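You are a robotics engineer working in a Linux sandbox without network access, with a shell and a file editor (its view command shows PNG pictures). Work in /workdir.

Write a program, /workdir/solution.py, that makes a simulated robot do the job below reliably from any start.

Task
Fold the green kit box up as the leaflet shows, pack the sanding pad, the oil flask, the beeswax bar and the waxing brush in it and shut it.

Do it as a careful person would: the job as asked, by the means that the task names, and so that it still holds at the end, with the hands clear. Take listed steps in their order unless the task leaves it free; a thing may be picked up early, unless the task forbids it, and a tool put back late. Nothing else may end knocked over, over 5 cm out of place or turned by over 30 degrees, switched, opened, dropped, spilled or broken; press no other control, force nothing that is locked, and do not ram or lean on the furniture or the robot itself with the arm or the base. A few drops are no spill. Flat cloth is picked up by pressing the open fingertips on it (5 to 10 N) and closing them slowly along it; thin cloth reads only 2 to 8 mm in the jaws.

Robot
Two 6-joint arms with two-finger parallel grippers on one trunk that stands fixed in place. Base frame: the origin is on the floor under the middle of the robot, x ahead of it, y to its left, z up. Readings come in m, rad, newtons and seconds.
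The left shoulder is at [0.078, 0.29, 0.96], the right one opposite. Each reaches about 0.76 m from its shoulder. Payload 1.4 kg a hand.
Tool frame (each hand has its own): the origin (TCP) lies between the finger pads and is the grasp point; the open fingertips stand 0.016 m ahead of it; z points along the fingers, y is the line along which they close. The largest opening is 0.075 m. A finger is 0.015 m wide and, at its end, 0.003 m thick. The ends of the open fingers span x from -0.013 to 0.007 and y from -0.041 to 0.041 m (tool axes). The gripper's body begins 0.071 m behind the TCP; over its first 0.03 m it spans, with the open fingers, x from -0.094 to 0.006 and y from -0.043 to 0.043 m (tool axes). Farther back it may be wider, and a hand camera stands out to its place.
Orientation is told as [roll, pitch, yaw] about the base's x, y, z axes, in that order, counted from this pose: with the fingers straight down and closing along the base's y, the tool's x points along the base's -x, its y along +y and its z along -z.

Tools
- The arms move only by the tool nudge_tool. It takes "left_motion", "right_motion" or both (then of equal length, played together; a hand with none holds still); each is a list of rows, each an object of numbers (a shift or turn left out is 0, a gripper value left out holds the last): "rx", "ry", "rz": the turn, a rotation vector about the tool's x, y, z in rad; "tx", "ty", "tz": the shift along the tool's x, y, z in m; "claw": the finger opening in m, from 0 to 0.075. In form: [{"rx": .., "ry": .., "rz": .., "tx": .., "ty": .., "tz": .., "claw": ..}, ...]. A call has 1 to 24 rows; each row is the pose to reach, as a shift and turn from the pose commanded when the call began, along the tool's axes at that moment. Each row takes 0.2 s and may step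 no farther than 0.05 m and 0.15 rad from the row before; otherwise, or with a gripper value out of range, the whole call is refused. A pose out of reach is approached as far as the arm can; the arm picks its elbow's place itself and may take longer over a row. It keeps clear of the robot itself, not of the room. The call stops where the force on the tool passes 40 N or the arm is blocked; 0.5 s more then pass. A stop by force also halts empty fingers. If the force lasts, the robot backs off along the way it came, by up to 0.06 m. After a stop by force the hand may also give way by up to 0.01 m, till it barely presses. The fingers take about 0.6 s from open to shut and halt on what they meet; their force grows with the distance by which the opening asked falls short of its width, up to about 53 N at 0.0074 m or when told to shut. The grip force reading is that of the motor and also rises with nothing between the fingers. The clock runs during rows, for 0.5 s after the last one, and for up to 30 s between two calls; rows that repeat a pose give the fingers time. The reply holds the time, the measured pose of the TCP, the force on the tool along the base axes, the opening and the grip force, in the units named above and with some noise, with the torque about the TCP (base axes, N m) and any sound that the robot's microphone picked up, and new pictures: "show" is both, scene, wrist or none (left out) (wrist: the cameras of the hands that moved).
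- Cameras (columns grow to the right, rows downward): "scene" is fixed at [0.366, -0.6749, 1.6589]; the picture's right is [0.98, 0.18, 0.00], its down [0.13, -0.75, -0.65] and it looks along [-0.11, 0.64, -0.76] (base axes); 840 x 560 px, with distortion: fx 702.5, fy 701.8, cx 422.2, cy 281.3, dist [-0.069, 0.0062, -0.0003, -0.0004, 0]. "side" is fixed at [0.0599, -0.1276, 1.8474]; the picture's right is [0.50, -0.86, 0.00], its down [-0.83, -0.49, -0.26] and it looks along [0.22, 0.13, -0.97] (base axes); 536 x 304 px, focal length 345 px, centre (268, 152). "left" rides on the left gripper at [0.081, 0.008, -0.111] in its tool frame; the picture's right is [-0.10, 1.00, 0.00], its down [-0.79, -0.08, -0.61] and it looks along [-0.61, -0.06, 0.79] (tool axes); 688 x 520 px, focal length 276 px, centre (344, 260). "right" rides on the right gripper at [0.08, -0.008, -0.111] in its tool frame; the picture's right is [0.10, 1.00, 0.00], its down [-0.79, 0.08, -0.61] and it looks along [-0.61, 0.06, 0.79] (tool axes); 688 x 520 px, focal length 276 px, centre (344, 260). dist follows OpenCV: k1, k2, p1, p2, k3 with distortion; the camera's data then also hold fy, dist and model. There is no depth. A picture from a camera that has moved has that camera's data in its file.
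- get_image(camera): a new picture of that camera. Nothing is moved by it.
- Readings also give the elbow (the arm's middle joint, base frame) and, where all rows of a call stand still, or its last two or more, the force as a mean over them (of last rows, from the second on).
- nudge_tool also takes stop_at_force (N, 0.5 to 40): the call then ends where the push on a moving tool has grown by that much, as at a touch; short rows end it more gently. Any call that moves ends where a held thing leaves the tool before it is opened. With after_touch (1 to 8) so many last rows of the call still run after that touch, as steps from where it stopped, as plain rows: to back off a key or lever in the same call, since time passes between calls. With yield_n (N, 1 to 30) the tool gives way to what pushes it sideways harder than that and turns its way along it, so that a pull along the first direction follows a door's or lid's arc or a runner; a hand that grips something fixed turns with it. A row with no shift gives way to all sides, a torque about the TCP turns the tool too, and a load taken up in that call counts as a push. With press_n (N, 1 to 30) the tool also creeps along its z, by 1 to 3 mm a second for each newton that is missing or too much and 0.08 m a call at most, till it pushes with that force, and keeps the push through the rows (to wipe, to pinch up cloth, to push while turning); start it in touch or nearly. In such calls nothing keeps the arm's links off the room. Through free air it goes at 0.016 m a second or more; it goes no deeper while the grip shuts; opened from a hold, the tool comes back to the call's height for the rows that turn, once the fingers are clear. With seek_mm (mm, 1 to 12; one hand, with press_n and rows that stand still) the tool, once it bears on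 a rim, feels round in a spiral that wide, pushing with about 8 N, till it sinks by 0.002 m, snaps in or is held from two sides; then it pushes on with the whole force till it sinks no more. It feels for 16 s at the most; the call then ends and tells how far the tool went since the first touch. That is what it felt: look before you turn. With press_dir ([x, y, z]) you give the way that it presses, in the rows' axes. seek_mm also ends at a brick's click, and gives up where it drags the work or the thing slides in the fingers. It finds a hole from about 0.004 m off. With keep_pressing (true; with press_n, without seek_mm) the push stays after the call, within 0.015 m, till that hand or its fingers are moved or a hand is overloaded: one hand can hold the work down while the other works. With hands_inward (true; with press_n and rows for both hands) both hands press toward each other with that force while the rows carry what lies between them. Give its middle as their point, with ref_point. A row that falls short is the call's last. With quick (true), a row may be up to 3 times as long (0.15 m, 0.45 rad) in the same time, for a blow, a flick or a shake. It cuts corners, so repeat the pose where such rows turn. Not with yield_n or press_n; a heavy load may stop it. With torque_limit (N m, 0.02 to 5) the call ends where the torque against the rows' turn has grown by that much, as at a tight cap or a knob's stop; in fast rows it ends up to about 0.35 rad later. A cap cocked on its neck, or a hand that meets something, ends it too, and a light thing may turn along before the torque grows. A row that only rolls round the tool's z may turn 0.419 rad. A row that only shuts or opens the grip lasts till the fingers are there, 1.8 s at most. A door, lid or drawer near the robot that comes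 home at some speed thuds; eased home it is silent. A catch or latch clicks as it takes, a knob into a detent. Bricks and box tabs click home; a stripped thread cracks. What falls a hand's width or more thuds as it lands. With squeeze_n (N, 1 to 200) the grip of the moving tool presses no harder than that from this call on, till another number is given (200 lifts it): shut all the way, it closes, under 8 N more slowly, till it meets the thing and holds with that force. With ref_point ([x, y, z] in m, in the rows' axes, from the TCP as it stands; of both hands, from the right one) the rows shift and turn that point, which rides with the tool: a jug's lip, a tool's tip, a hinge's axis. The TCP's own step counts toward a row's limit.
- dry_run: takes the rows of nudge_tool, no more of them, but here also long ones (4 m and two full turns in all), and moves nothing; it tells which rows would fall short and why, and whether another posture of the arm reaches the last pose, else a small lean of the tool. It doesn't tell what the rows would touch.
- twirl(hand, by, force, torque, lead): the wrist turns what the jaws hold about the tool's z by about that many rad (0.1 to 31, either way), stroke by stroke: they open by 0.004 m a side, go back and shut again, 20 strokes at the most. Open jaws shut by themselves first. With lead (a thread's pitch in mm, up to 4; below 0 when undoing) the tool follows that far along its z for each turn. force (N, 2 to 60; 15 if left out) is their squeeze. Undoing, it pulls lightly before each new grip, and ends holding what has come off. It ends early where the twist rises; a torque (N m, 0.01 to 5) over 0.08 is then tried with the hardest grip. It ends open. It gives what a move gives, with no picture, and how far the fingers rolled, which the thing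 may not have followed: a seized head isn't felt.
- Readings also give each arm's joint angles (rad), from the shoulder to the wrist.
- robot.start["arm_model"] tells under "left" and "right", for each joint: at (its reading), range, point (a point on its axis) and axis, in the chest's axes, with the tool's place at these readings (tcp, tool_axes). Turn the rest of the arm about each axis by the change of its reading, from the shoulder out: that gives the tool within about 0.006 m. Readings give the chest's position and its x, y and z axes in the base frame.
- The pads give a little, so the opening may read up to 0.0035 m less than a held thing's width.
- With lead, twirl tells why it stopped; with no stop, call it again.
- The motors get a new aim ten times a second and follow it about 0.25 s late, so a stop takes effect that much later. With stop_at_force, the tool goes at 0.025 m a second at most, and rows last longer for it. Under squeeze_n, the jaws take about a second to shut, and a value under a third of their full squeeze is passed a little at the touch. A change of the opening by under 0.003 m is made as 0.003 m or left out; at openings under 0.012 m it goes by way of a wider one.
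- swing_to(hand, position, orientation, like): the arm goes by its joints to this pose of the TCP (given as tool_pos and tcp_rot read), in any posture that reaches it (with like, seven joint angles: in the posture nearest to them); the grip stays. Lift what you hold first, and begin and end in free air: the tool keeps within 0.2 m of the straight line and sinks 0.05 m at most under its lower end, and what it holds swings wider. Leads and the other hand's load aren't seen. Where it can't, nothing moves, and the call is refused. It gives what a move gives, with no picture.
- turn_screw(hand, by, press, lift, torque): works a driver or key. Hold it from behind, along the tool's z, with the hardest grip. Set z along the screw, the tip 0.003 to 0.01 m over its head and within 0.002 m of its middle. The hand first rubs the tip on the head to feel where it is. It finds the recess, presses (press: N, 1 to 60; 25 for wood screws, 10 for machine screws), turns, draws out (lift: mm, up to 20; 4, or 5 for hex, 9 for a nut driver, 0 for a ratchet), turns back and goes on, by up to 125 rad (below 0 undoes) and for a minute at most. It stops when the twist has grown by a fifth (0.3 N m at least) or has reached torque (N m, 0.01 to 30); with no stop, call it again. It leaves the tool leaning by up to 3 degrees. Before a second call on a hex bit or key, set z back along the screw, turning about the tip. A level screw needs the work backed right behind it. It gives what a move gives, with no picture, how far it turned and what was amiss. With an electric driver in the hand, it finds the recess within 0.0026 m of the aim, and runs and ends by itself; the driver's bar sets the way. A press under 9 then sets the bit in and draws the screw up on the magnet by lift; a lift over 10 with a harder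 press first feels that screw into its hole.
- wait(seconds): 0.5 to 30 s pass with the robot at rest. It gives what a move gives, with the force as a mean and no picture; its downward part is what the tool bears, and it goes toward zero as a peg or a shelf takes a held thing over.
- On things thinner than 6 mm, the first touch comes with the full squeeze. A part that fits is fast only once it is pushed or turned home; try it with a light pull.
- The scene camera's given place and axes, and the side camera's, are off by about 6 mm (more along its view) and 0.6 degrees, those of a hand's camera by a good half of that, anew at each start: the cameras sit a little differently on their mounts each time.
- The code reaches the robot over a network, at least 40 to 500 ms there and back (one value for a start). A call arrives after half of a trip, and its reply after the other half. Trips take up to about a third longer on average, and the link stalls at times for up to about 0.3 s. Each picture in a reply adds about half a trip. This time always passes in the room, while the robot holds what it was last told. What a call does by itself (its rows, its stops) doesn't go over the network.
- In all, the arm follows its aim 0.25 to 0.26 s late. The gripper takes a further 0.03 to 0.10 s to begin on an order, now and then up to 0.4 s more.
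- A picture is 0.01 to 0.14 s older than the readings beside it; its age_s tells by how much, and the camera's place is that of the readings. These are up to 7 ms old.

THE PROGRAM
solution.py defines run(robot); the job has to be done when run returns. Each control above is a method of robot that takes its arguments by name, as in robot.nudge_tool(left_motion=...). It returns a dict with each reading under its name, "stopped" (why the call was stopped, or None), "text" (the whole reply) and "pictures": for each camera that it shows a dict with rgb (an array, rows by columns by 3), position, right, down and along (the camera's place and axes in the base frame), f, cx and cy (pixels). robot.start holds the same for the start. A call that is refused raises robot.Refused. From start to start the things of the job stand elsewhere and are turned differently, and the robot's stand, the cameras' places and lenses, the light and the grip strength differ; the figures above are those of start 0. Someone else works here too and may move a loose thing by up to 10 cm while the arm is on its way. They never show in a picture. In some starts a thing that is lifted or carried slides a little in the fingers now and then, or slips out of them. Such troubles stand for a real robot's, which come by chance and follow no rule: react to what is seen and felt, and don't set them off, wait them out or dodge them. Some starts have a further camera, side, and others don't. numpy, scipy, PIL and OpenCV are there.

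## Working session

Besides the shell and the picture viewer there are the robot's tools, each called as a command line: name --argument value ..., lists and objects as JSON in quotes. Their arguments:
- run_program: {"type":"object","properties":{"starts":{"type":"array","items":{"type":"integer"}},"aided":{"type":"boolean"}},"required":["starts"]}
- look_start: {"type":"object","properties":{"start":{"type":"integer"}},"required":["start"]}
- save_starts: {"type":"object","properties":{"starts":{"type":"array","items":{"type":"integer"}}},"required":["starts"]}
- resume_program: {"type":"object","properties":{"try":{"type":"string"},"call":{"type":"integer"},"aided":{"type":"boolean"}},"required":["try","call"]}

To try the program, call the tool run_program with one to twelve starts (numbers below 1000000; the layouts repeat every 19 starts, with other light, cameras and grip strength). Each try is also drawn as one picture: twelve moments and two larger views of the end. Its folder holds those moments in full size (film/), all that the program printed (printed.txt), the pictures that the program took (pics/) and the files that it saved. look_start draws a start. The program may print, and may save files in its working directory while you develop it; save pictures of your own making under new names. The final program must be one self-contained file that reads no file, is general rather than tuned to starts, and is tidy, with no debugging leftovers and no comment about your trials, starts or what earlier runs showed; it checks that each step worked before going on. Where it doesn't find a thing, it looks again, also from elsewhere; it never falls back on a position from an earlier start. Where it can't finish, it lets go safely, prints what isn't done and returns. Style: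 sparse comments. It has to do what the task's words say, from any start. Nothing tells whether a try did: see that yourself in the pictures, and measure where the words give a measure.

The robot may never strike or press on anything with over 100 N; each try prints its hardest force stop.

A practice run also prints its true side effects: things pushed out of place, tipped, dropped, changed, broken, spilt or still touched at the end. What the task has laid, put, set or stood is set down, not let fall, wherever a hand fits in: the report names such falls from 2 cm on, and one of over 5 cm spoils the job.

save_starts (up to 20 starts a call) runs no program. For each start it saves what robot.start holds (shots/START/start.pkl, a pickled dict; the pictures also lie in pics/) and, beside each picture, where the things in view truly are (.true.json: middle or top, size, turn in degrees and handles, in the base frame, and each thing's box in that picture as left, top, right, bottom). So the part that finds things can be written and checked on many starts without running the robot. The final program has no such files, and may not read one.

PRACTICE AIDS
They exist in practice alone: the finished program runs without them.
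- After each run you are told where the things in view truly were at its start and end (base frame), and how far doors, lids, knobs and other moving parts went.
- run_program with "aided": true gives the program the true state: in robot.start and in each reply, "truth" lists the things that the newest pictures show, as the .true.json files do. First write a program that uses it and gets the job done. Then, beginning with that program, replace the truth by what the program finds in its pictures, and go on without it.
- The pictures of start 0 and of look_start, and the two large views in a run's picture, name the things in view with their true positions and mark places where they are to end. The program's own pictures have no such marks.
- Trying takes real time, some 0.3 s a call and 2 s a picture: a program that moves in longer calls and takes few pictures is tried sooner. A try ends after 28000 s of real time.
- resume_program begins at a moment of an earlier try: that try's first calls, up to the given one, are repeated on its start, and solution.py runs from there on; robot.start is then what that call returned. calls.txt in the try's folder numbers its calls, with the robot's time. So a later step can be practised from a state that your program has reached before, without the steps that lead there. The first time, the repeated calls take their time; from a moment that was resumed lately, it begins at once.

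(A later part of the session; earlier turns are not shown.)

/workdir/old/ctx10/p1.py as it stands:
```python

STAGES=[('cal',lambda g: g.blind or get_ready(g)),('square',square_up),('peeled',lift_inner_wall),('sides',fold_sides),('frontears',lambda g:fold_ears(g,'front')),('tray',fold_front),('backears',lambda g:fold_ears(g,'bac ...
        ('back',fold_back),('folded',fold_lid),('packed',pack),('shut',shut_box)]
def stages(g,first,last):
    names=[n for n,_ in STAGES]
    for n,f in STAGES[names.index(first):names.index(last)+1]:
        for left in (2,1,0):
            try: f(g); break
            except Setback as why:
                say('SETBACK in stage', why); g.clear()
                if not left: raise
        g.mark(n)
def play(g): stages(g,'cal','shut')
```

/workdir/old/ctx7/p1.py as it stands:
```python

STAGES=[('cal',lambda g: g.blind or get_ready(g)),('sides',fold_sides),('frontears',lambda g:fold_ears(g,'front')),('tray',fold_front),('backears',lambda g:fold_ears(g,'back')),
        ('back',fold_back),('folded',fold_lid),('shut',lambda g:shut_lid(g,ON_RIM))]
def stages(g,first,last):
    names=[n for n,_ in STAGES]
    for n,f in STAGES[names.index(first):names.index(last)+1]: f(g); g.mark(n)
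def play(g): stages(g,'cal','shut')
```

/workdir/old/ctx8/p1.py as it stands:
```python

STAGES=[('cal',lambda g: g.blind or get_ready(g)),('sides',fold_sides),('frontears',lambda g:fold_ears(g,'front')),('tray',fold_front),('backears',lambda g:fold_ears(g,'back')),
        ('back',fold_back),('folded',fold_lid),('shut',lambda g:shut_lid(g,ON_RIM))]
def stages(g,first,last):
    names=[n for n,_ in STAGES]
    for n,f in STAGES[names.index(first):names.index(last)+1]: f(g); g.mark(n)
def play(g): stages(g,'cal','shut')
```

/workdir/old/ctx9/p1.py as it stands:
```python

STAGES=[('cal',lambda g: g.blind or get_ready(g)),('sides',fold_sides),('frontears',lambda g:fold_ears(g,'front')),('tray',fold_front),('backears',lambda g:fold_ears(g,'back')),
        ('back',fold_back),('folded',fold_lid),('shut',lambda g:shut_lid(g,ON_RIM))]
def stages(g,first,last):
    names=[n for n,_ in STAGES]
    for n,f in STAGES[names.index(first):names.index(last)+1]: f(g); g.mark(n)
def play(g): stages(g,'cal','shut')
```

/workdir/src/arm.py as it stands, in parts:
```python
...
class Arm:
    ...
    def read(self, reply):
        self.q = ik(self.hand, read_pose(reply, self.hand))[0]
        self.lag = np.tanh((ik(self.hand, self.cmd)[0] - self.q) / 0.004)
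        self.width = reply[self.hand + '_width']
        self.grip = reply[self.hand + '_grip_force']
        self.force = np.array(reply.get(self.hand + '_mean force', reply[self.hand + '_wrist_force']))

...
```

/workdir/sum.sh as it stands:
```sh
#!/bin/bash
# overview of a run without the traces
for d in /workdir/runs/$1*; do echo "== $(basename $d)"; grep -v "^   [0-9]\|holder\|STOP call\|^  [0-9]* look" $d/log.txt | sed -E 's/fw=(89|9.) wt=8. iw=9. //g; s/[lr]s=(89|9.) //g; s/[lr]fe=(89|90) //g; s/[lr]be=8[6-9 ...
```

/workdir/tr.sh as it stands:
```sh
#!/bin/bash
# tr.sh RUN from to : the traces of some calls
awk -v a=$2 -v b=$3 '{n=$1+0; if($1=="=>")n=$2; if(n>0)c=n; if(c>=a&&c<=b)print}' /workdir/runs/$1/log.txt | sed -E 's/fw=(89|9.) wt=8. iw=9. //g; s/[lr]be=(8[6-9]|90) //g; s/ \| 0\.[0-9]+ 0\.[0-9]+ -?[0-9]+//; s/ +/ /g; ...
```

```bash
cd /workdir; grep -n "^EDGE" sim.py; cat > tmp/pk.py <<'E'
import re,sys,glob,collections
K={'inner wall':('wt','iw'),'left side':('ls',),'right side':('rs',),'flap':('fl',),'left wing':('lw',),'right wing':('rw',)}
out=collections.defaultdict(list)
for d in sorted(sum((glob.glob(f'/workdir/runs/{a}*') for a in sys.argv[1:]),[])):
    L=open(d+'/log.txt').read().split('\n'); 
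    for i,l in enumerate(L):
        m=re.match(r'([lr]) lift the (.*?) \(\((.*?)\)',l)
        if not m: continue
        blk=[]
        for x in L[i+1:]:
            blk.append(x)
            if x.startswith('=>') or x.startswith('SETBACK'): break
        ang=lambda s: sum(int(v) for k in K[m[2]] for v in re.findall(rf'\b{k}=(-?\d+)',s.split('||')[0]))
        tr=[x for x in blk if re.match(r'   \d+ ',x)]
        ws=[re.search(r'w (\d+)',x)[1] for x in tr[3:]]
        out[m[2]].append(f"{d.split('start')[1]}{m[1]}({m[3].replace(' ','')}) {ang(tr[0]) if tr else ''}:{'/'.join(str(ang(x)) for x in tr[4:])} w{'/'.join(ws)} -> {'SB' if blk[-1].startswith('SETB') else ang(blk[-1])}")
for k,v in out.items(): print(k); print('\n'.join('  '+' | '.join(v[i:i+3]) for i in range(0,len(v),3)))
E
python3 tmp/pk.py 044
```

```text
31:EDGE = [0.165, .215, .18, .32, .245, .215, .26, .2, .175, .185, .275, .275, .225, .215, .19, .268, .22, .315, .185]
inner wall
  0l(0,0,0,0,50) 0:0/27/46 w75/65/57/48 -> 12 | 1l(0,15,0,0,43) 0:0/24/44 w75/60/56/51 -> 9 | 10l(0,0,0,0,50) 0:0/27/47 w75/66/60/50 -> 10
  11l(0,0,0,0,50) 0:0/26/0 w75/70/63/30 -> 2 | 11l(0,15,0,0,50) 2:2/29/50 w75/63/59/53 -> 12 | 15l(0,0,0,0,50) 0:0/24/45 w75/67/58/51 -> 8
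  15l(0,0,0,0,50) 8:8/32/54 w75/68/58/52 -> 15 | 16l(0,0,0,0,50) 0:0/27/48 w75/63/56/47 -> 12 | 17r(0,-28,180,0,50) 0:0/27/49 w75/56/53/45 -> 15
  18l(0,0,0,0,43) 0:0/23/42 w75/62/58/46 -> 8 | 18l(0,0,0,0,43) 8:8/33/51 w75/63/50/47 -> 14 | 2l(0,0,0,0,50) 0:0/28/49 w75/61/57/48 -> 13
  3l(0,0,0,0,50) 0:0/26/50 w75/61/55/52 -> 12 | 5l(-0.012,0,0,0,43) 0:0/23 w75/53/47 -> 0 | 5l(-0.012,0,0,0,43) 0:0/24/42 w75/61/53/46 -> 9
  7l(0,0,0,0,50) 0:0/27/46 w75/63/51/48 -> 11
left side
  0l(0.03,15,180,0,50) 0:0/27/13 w75/60/56/34 -> 13 | 1l(0.055,0,0,0,50) 0:0/0 w75/68/39 -> 0 | 1l(0.055,0,0,0,50) 0:0/26/43 w75/66/59/50 -> 17
  10r(-0.055,-38,180,0,50) 0:0 w74/52 -> SB | 10r(-0.055,-38,180,0,50) 6:6 w74/57 -> SB | 11l(0.055,15,180,10,43) 0:0/0 w75/59/34 -> 0
  11l(0.055,15,180,10,43) 0:0/0 w75/60/32 -> 0 | 11l(0.055,15,180,10,36) 0:0/0 w75/60/38 -> 0 | 11l(0.03,28,180,0,50) 0:0/26 w74/55/52 -> SB
  15r(-0.055,-28,180,0,50) 0:0/27/44 w73/62/55/49 -> 17 | 16l(0.03,28,180,0,50) 0:0/26/8 w75/66/60/8 -> 8 | 16l(0.03,28,180,0,50) 8:8/33/50 w75/66/55/48 -> 20
  17r(0.03,28,0,0,50) 0:0/27/48 w75/70/67/58 -> 20 | 18l(0.03,28,180,0,43) 0:0/2/2 w75/57/42/0 -> 2 | 18l(0.03,28,180,0,43) 2:2/4 w75/60/40 -> 4
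  18l(0.03,28,180,0,43) 4:4/5 w75/61/31 -> 5 | 18l(0.03,28,180,0,36) 5:5/6 w75/58/18 -> 6 | 18l(0.055,15,180,0,29) 6:5/20 w75/58/52 -> SB
  2l(0.03,15,180,0,50) 0:0/26/13 w75/65/58/38 -> 13 | 3l(0.03,15,180,10,43) 0:0/23/13 w75/66/62/13 -> 13 | 5l(0.03,0,0,0,50) 0:0/25/42 w75/62/55/49 -> 16
  7r(-0.03,-28,180,0,50) 0:0/26/44 w74/61/55/48 -> 17
right side
  0r(0.03,28,0,0,50) 0:0/25/9 w75/63/60/24 -> 9 | 1l(-0.03,0,180,0,50) 0:0/25/41 w74/64/58/48 -> 15 | 10l(0,-15,0,0,43) 0:0/22/9 w74/64/58/29 -> 9
  11l(-0.055,-15,0,0,50) 0:0/26/11 w75/59/56/28 -> 11 | 15r(0.055,15,0,0,50) 0:0/25/10 w74/63/58/19 -> 10 | 16l(-0.055,-15,0,-10,43) 0:0/0 w75/52/27 -> 0
  16l(0,-28,0,-10,36) 0:0/0/0 w75/70/51/21 -> 0 | 16l(-0.03,-15,0,-10,50) 0:0/0 w75/69/41 -> 0 | 16l(-0.055,-15,0,-10,43) 0:0/0 w75/64/33 -> 0
  16l(-0.055,-15,0,-10,43) 0:0/0 w75/63/38 -> 0 | 16l(-0.03,-15,0,-10,43) 0:0/0/0 w75/70/43/13 -> 0 | 16l(-0.055,-28,0,0,43) 0:0/0 w75/65/40 -> 0
  16l(-0.055,-28,0,0,43) 2:2/0/0 w74/71/43/7 -> 0 | 17r(-0.055,-38,180,0,43) 0:0/0/0 w75/58/42/3 -> 0 | 17r(-0.055,-38,180,0,43) 0:0/24 w75/60/56 -> SB
  18r(0.055,15,0,0,43) 0: w -> SB | 18r(0.055,15,0,0,43) 0: w -> SB | 18r(0.03,28,0,0,50) 0: w -> SB
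  18r(0.055,15,0,0,43) 0: w -> SB | 18r(0.03,28,0,0,43) 0: w -> SB | 18r(0.055,28,0,0,50) 0: w -> SB
  18r(0.055,15,0,0,43) 0: w -> SB | 18r(0.03,28,0,0,50) 0: w -> SB | 2l(0.03,-15,0,0,43) 0:0/23/40 w74/56/53/48 -> 15
  3l(0,-15,0,0,43) 0:0/22/36 w74/66/59/50 -> 13 | 5r(0.055,15,180,0,43) 0:0/23/12 w75/66/62/42 -> 12 | 7l(0,0,0,0,43) 0:0/0/0 w75/62/44/10 -> 0
  7l(0,0,0,0,43) 0:0/22/38 w75/60/56/48 -> 13
flap
  10r(0,0,180,0,50) 0:0/25/40 w65/57/51/41 -> 15 | 2r(0,0,180,0,50) 0:0/24/41 w66/56/49/41 -> 15 | 3r(0,0,180,0,50) 0:0/26/41 w65/57/52/40 -> 17
  5r(0,-15,180,0,50) 0:0/26/42 w66/56/50/41 -> 16 | 7r(0,-15,180,0,43) 0:0/22/37 w66/54/51/41 -> 13
left wing
  10r(0,-15,180,0,50) 0:0/26 w66/54/50 -> SB | 2r(0,-38,180,0,43) 0:0/23 w66/50/47 -> SB | 5r(-0.015,-28,180,0,50) 0:0/2 w66/52/27 -> 2
  5r(-0.015,-28,180,0,43) 2:2/25 w66/54/48 -> SB
right wing
  10r(0.015,38,0,10,50) 0:0/0 w67/60/23 -> 0 | 10r(0,15,0,0,43) 0:0/24/39 w66/61/58/46 -> 15 | 5r(0.015,38,0,0,43) 0:0/22/37 w66/52/48/40 -> 13
```

```bash
cd /workdir; f(){ ./tr.sh $1 $2 $3 120 | sed -E 's/wt=. iw=.+ (ls=..?)/\1/; s/wt=. iw=..?//' | grep -v "holder"; echo; }; f 044_start16 106 131; f 044_start18 67 82; grep -n "lift the left side" runs/044_start11/log.txt | head -2;  f 044_start11 66 85
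```

```text
 107 look left 0.97 [-0.4 1.3 -0.6] pose [-12.9 0.8] 0.5 
 108 l err [-3.7 -0.5 -1.7] load [-0.1 1.3 3.2] w 75/-1 g 0 ls=75
 109 l err [-1.1 0.7 0. ] load [-0.2 0.6 1.9] w 75/-1 g 0 ls=75
 110 l err [-1.5 0.9 -0.7] load [0.2 0.1 1.1] w 75/-1 g 0 ls=75
 111 l err [1.4 5.3 -0.2] load [6.2 -2.5 -16.1] w 75/75 g 0 ls=75
 112 l err [-2.9 6.9 0. ] load [7.1 -3.6 -17.7] w 52/75 g 5 ls=75
 113 l rs:23 err [15.6 -1.3 -4.5] load [3.5 2. -8.4] w 27/54 g 0 ls=75
=> 117 ls=75 || m 27 v0 pose [-12.6 0.7] 0.2 
l lift the right side ((0, -28, 0, -10, 36), None) cost 2.2 reach 0.0 {'table': -3, 'box': -4}
 119 look left 0.96 [-1.7 0.6 -0.3] pose [-11.9 -0.2] 0.1 
 120 l err [-0.8 -1.5 -1. ] load [-0.3 2.7 3.2] w 75/-1 g 0 ls=75
 121 l err [-1. -1.6 0.8] load [0.1 2.6 3. ] w 75/-1 g 0 ls=75
 122 l err [-0.2 -0.2 -0.5] load [-0.1 1.3 1.5] w 75/-1 g 0 ls=75
 123 l err [0.9 3.8 -1. ] load [5.2 -1.1 -14. ] w 75/75 g 0 ls=75
 124 l err [2.4 4.1 -1.3] load [5.2 -0.2 -12.3] w 70/75 g 7 ls=75
 125 l rs:22 err [7.7 -0.1 -2.7] load [3.4 2.8 -10.2] w 51/71 g 0 ls=75
 126 l rs:39 err [17.6 0.5 -8.7] load [1.6 3. -8.6] w 21/70 g 0 ls=75

 69 look left 0.91 [-1.9 -1.8 0.3] pose [-1.1 -2.5] 0.3 
 70 l err [-2.9 -0.1 0. ] load [0.4 -0.1 -0. ] w 75/-1 g 0 
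 71 l err [3.4 1.1 0.7] load [0.4 -1. -0.9] w 75/-1 g 0 
 72 l err [1.2 0.4 -0.2] load [-0.2 -0. 0.1] w 75/-1 g 0 
 73 l err [-5.3 2.9 -1.5] load [-5. -0.8 -13.8] w 75/74 g 0 
 74 l err [-3.7 1.8 -1.5] load [-5.6 -1.1 -15.4] w 57/74 g 5 
 75 l ls:23 err [-3.2 0.5 -4.1] load [-5.3 1.1 -12.4] w 42/58 g 0 ls=2
 76 l ls:43 err [-17.4 2.7 -18.8] load [-7.3 5.1 -4.8] w 0/57 g 44 ls=2

40:l lift the left side ((0.055, 15, 180, 10, 43), None) cost 2.8 reach 0.6 {}
50:l lift the left side ((0.055, 15, 180, 10, 43), None) cost 3.1 reach 0.6 {}
 66 l err [-1.9 4.2 -2.7] load [-5.2 -0.5 -13.5] w 59/75 g 8 
 67 l ls:23 err [-10.7 -1.3 -5.8] load [-2.3 -0.1 -14.1] w 34/61 g 0 
=> 71 || m 24 v0 pose [-5.1 4.3] -0.1 wt:5/9 iw:8/3 
l lift the left side ((0.055, 15, 180, 10, 43), None) cost 3.1 reach 0.6 {}
 73 look left 0.94 [-1.5 -0.5 -0.1] pose [-4.4 5.3] -0.0 wt:5/9 iw:8/3
 74 l err [-0.4 1.7 -1.5] load [-0.1 -0.4 -0.7] w 75/-1 g 0 
 75 l err [2. 0.1 3.6] load [-0.1 -0.3 -1.1] w 75/-1 g 0 
 76 l err [1.5 1.4 0.5] load [0.1 -0.4 -1. ] w 75/-1 g 0 
 77 l err [-4.2 5. -2.8] load [-4.9 -1. -14. ] w 75/75 g 0 
 78 l err [-3.5 4.6 -3.6] load [-5.5 -0.8 -14. ] w 60/75 g 7 
 79 l ls:22 err [-11.8 -1.8 -6.7] load [-2.8 0.1 -13.5] w 32/62 g 0 
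=> 83 || m 24 v0 pose [-4.9 4.2] -0.1 wt:5/9 iw:8/3 
l lift the left side ((0.055, 15, 180, 10, 36), None) cost 3.6 reach 0.6 {}
 85 look left 0.87 [-1.3 0.9 -0.1] pose [-4.5 4.5] -0.1 wt:5/9 iw:8/3
```

```bash
cd /workdir; for s in 1 11 15 17; do echo "== $s"; ./sum.sh 044_start$s 135 | sed -n '/MARK sides/,$p' | grep -v SWING\ .*None$ | sed -E 's/  SWING (left|right) None//; s/\(hand on something outside\)//' | head -17; done
```

```text
== 1
MARK sides 151 t 240.1 wt=4 iw=5 ls=75 rs=74
GOAL [402.5  74.2] 4.0 wt=4 iw=5 ls=75 rs=74
l slide it ('right side',0,0,1) cost 0.0 {'arm': -3} => 167 wt=4 iw=5 ls=75 rs=74 || m 23 v0   
MARK square 167 t 259.9 wt=4 iw=5 ls=75 rs=74
l fold the right front ear ((0.047,'left',0,0,0,15,-1),((0.09,0),-156,38,180)) cost 0.9 => 188 wt=4 iw=5 ls=75 rs=68 rfe=83 || m 6 v1  
l fold the left front ear ((0.047,'left',14,10,0,0,-1),None) cost 1.5 => 204 wt=4 iw=5 ls=73 lfe=84 rs=68 rfe=83 || m 9 v1  
MARK frontears 204 t 328.7 wt=4 iw=5 ls=73 lfe=84 rs=68 rfe=83
l fold the front wall (((0.055),-15,-12,0,28,22),((0,-0.03),-115,38,90)) cost 1.9 {'box': -7}
SETBACK the left hand did not go where it was told
 => 282 fw=68 wt=30 iw=13 ls=59 rs=58 || m 1 v3  wt:26/30 iw:17/13 ls:72/59 rs:69/58 rfe:78/89 BADEST
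l fold the front wall (((0.055),-15,0,0,28,22),((0,-0.03),-115,38,90)) cost 1.8 {'box': -6}
  STOPPED stopped in row 1 (left hand): the force on the tool passed its limit at 40 N (the readings are from after the stop)
SETBACK stopped in row 1 (left hand): the force on the tool passed its limit at 40 N (the readings are from after the stop)
 => 326 fw=68 wt=30 iw=13 ls=73 rs=74 || m -1 v3  fw:80/68 wt:25/30 rs:69/74 rfe:102/89 BADEST
SETBACK the box is not where it was
 => 362 fw=71 wt=33 iw=14 ls=73 rs=74 || m 7 v3  wt:24/33 iw:26/14 rs:69/74 
l fold the front wall (((0.055),-15,0,0,28,19),((0,-0.03),-98,38,90)) cost 1.7 {'box': -2}
== 11
MARK sides 231 t 405.6 wt=8 iw=3 ls=80 rs=75
GOAL [427.5 142.5] 8.0 wt=8 iw=3 ls=80 rs=75
l slide it ('right side',0,0,1) cost 0.0 {'arm': -13} => 247 wt=8 iw=3 ls=80 rs=75 || m 11 v0  iw:7/3 
MARK square 247 t 429.7 wt=8 iw=3 ls=80 rs=75
l fold the right front ear ((0.047,'left',0,0,0,0,-1),((0.09,0),-170,38,180)) cost 0.1 => 268 wt=8 iw=3 ls=80 rs=72 rfe=85 || m 10 v1 iw:7/3 
l fold the left front ear ((0.047,'left',14,10,0,0,-1),None) cost 1.5 => 282 wt=8 iw=3 ls=80 lfe=84 rs=72 rfe=85 || m 10 v0 iw:7/3 
MARK frontears 282 t 497.7 wt=8 iw=3 ls=80 lfe=84 rs=72 rfe=85
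l fold the front wall (((0.055),-15,0,0,28,22),((0,-0.03),-92,38,135)) cost 1.5 {'box': -6}
MARK rolled 332 t 560.6 wt=7 iw=3 bw=2 ls=80 lfe=84 rs=72 rfe=94 tilt 1
  STOPPED stopped in row 2 (right hand): the force on the tool passed its limit at 40 N (the readings are from after the stop)
SETBACK stopped in row 2 (right hand): the force on the tool passed its limit at 40 N (the readings are from after the stop)
 => 345 wt=7 iw=3 ls=80 lfe=84 rs=72 rfe=85 || m 7 v1  iw:14/3 BADEST
l fold the front wall (((0.055),-15,0,0,28,22),((0,-0.03),-92,38,135)) cost 2.0 {'box': -6}
MARK rolled 391 t 643.7 wt=6 iw=3 ls=80 lfe=84 rs=72 rfe=94 tilt 1 => 419 wt=7 iw=3 ls=80 lfe=84 rs=69 rfe=85 || m 1 v3  iw:51/3 ls:89/80 rs:89/69 rfe:108/85 BADEST
l fold the front wall (((0.055),-15,12,0,28,22),None) cost -0.9 {'box': -6}
SETBACK the left hand did not go where it was told
 => 486 fw=74 wt=32 iw=9 ls=53 lfe=91 rs=53 || m -1 v3  wt:8/32 iw:39/9 ls:83/53 lfe:57/91 rs:89/53 BADEST
== 15
MARK sides 157 t 269.1 wt=11 iw=4 ls=76 rs=72
GOAL [402.5  80.4] 0.0 wt=11 iw=4 ls=76 rs=72
l slide it ('right side',0,0,1) cost 0.0 {'arm': -90} => 173 wt=11 iw=4 ls=75 rs=72 || m 33 v0  wt:6/11 iw:10/4 
r fold the right side ((0,-15,0,0),((0,0.03),71,46,225)) cost 0.8 {'arm': -3}
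SETBACK the right hand fell short of a pose
 => 205 wt=11 iw=4 ls=75 rs=78 || m 25 v0  wt:6/11 iw:10/4 
MARK square 205 t 345.4 wt=11 iw=4 ls=75 rs=78
l fold the right front ear ((0.047,'left',0,0,0,0,-1),((0.09,0),-154,38,180)) cost 0.0 => 225 wt=11 iw=4 ls=75 rs=75 rfe=86 || m 11 v1 wt:6/11 iw:10/4 
l fold the left front ear ((0.047,'left',14,10,0,0,-1),None) cost 1.6 => 241 wt=11 iw=4 ls=74 lfe=83 rs=75 rfe=85 || m 14 v1 wt:6/11 iw:10/4 
MARK frontears 241 t 414.6 wt=11 iw=4 ls=74 lfe=83 rs=75 rfe=85
l fold the front wall (((0.055),-15,0,0,28,22),((0,-0.03),-114,38,90)) cost 1.5 {'box': -6}
  STOPPED stopped in row 1 (left hand): the held thing left the tool
MARK rolled 290 t 481.4 fw=91 wt=58 iw=122 bw=2 ls=88 rs=88 tilt 2
  STOPPED stopped in row 2 (right hand): the force on the tool passed its limit at 40 N (the readings are from after the stop)
SETBACK stopped in row 2 (right hand): the force on the tool passed its limit at 40 N (the readings are from after the stop)
 => 307 fw=53 wt=30 iw=71 ls=76 lfe=83 rs=78 rfe=86 || m -1 v3  wt:8/30 iw:99/71 rfe:66/86 BADEST
l fold the front wall (((0.055),-15,12,0,28,22),((0,-0.03),-114,38,90)) cost 2.0 {'box': -6}
== 17
MARK sides 174 t 292.7 iw=15 ls=79 rs=77
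GOAL [427.5  40.3] 176.0 iw=15 ls=79 rs=77
l slide it ('left side',0,0,1) cost 0.0 {'arm': -79} => 191 iw=15 ls=79 rs=77 || m 13 v0  wt:4/-1 iw:11/15 
MARK square 191 t 317.9 iw=15 ls=79 rs=77
r fold the left front ear ((0.047,'right',14,0,-12,15,1),((0.09,0),174,38,180)) cost 2.0 => 211 iw=15 ls=74 lfe=86 rs=77 || m 7 v1 wt:4/-1 iw:11/15 
r fold the right front ear ((0.047,'right',33,10,0,0,1),None) cost 26.9 reach 23.2
  STOPPED stopped in row 6 (right hand): the held thing left the tool => 234 iw=15 ls=74 lfe=86 rs=77 rfe=74 || m 10 v3 wt:3/-1 iw:11/15 
l fold the right front ear ((0.047,'left',24,10,-12,15,1),((0,0.05),-123,46,90)) cost 12.3 reach 2.0 => 254 iw=15 ls=74 lfe=86 rs=73 rfe=85 || m 8 v0  wt:3/-1 iw:11/15 
MARK frontears 254 t 458.1 iw=15 ls=74 lfe=86 rs=73 rfe=85
r fold the front wall (((-0.055),-15,0,180,28,19),((0,-0.03),129,38,270)) cost 7.3 reach 5.4 {'box': -3,'items': -3}
MARK rolled 307 t 533.5 fw=16 iw=84 bw=2 ls=74 lfe=94 rs=73 rfe=85 tilt 2
  STOPPED stopped in row 2 (left hand): the force on the tool passed its limit at 40 N (the readings are from after the stop)
SETBACK stopped in row 2 (left hand): the force on the tool passed its limit at 40 N (the readings are from after the stop)
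 => 322 fw=15 iw=84 ls=73 lfe=86 rs=73 rfe=85 || m 9 v2  fw:10/15 wt:7/0 
r fold the front wall (((-0.055),-15,0,180,28,19),((0,-0.03),129,38,270)) cost 6.6 reach 4.2 {'box': -2}
MARK rolled 356 t 619.1 fw=16 iw=87 ls=74 lfe=94 rs=73 rfe=85 tilt 1 => 383 fw=7 iw=86 ls=64 lfe=86 rs=77 rfe=68 || m 1 v3  fw:1/7 wt:43/0 iw:49/86 ls:87/64 lfe:138/86 rs:88/77 BADEST
r fold the front wall (((-0.04),-15,0,180,28,19),None) cost 2.3 reach 2.8 {'box': -2}
```

```bash
cd /workdir; ls; wc -c src/*.py; cat mk.sh; cat p1.py 2>/dev/null || cat src/p1.py
```

```text
__pycache__
lg.sh
mk.sh
old
pics
res.sh
runs
sheet.py
shots
sim.py
solution.py
src
start0
sum.sh
tmp
tr.sh
  5772 src/arm.py
  3631 src/box.py
  1503 src/caldata.py
  9514 src/dev.py
 18058 src/eye.py
 23458 src/fold.py
  2282 src/geo.py
  5188 src/items.py
  4465 src/job.py
  3168 src/kin.py
   718 src/p1.py
    38 src/p2.py
  9400 src/pack.py
  5567 src/place.py
 16613 src/rig.py
  4859 src/shut.py
  8039 src/survey.py
122273 total
#!/bin/bash
cd /workdir; for f in kin arm box geo eye items rig survey fold place $(ls src | grep -E '^(pack|shut|job)\.py' | sed 's/.py//' | awk '{a[$0]=1} END{split("pack shut job",o); for(i=1;i<4;i++) if(a[o[i]]) print o[i]}') dev "$@"; do cat src/$f.py; done > solution.py; python3 -m py_compile solution.py

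STAGES=[('cal',lambda g: g.blind or get_ready(g)),('peeled',lift_inner_wall),('sides',fold_sides),('square',lambda g:(square_up(g),fold_sides(g))),('frontears',lambda g:fold_ears(g,'front')),('tray',fold_front),('square2',square_up),('backears',lambda g:fold_ears(g,'back')),
        ('back',fold_back),('folded',fold_lid),('packed',pack),('shut',shut_box)]
def stages(g,first,last):
    names=[n for n,_ in STAGES]
    for n,f in STAGES[names.index(first):names.index(last)+1]:
        for left in (2,1,0):
            try: f(g); break
            except Setback as why:
                say('SETBACK in stage', why); g.clear()
                if not left: raise
        g.mark(n)
def play(g): stages(g,'cal','shut')
```

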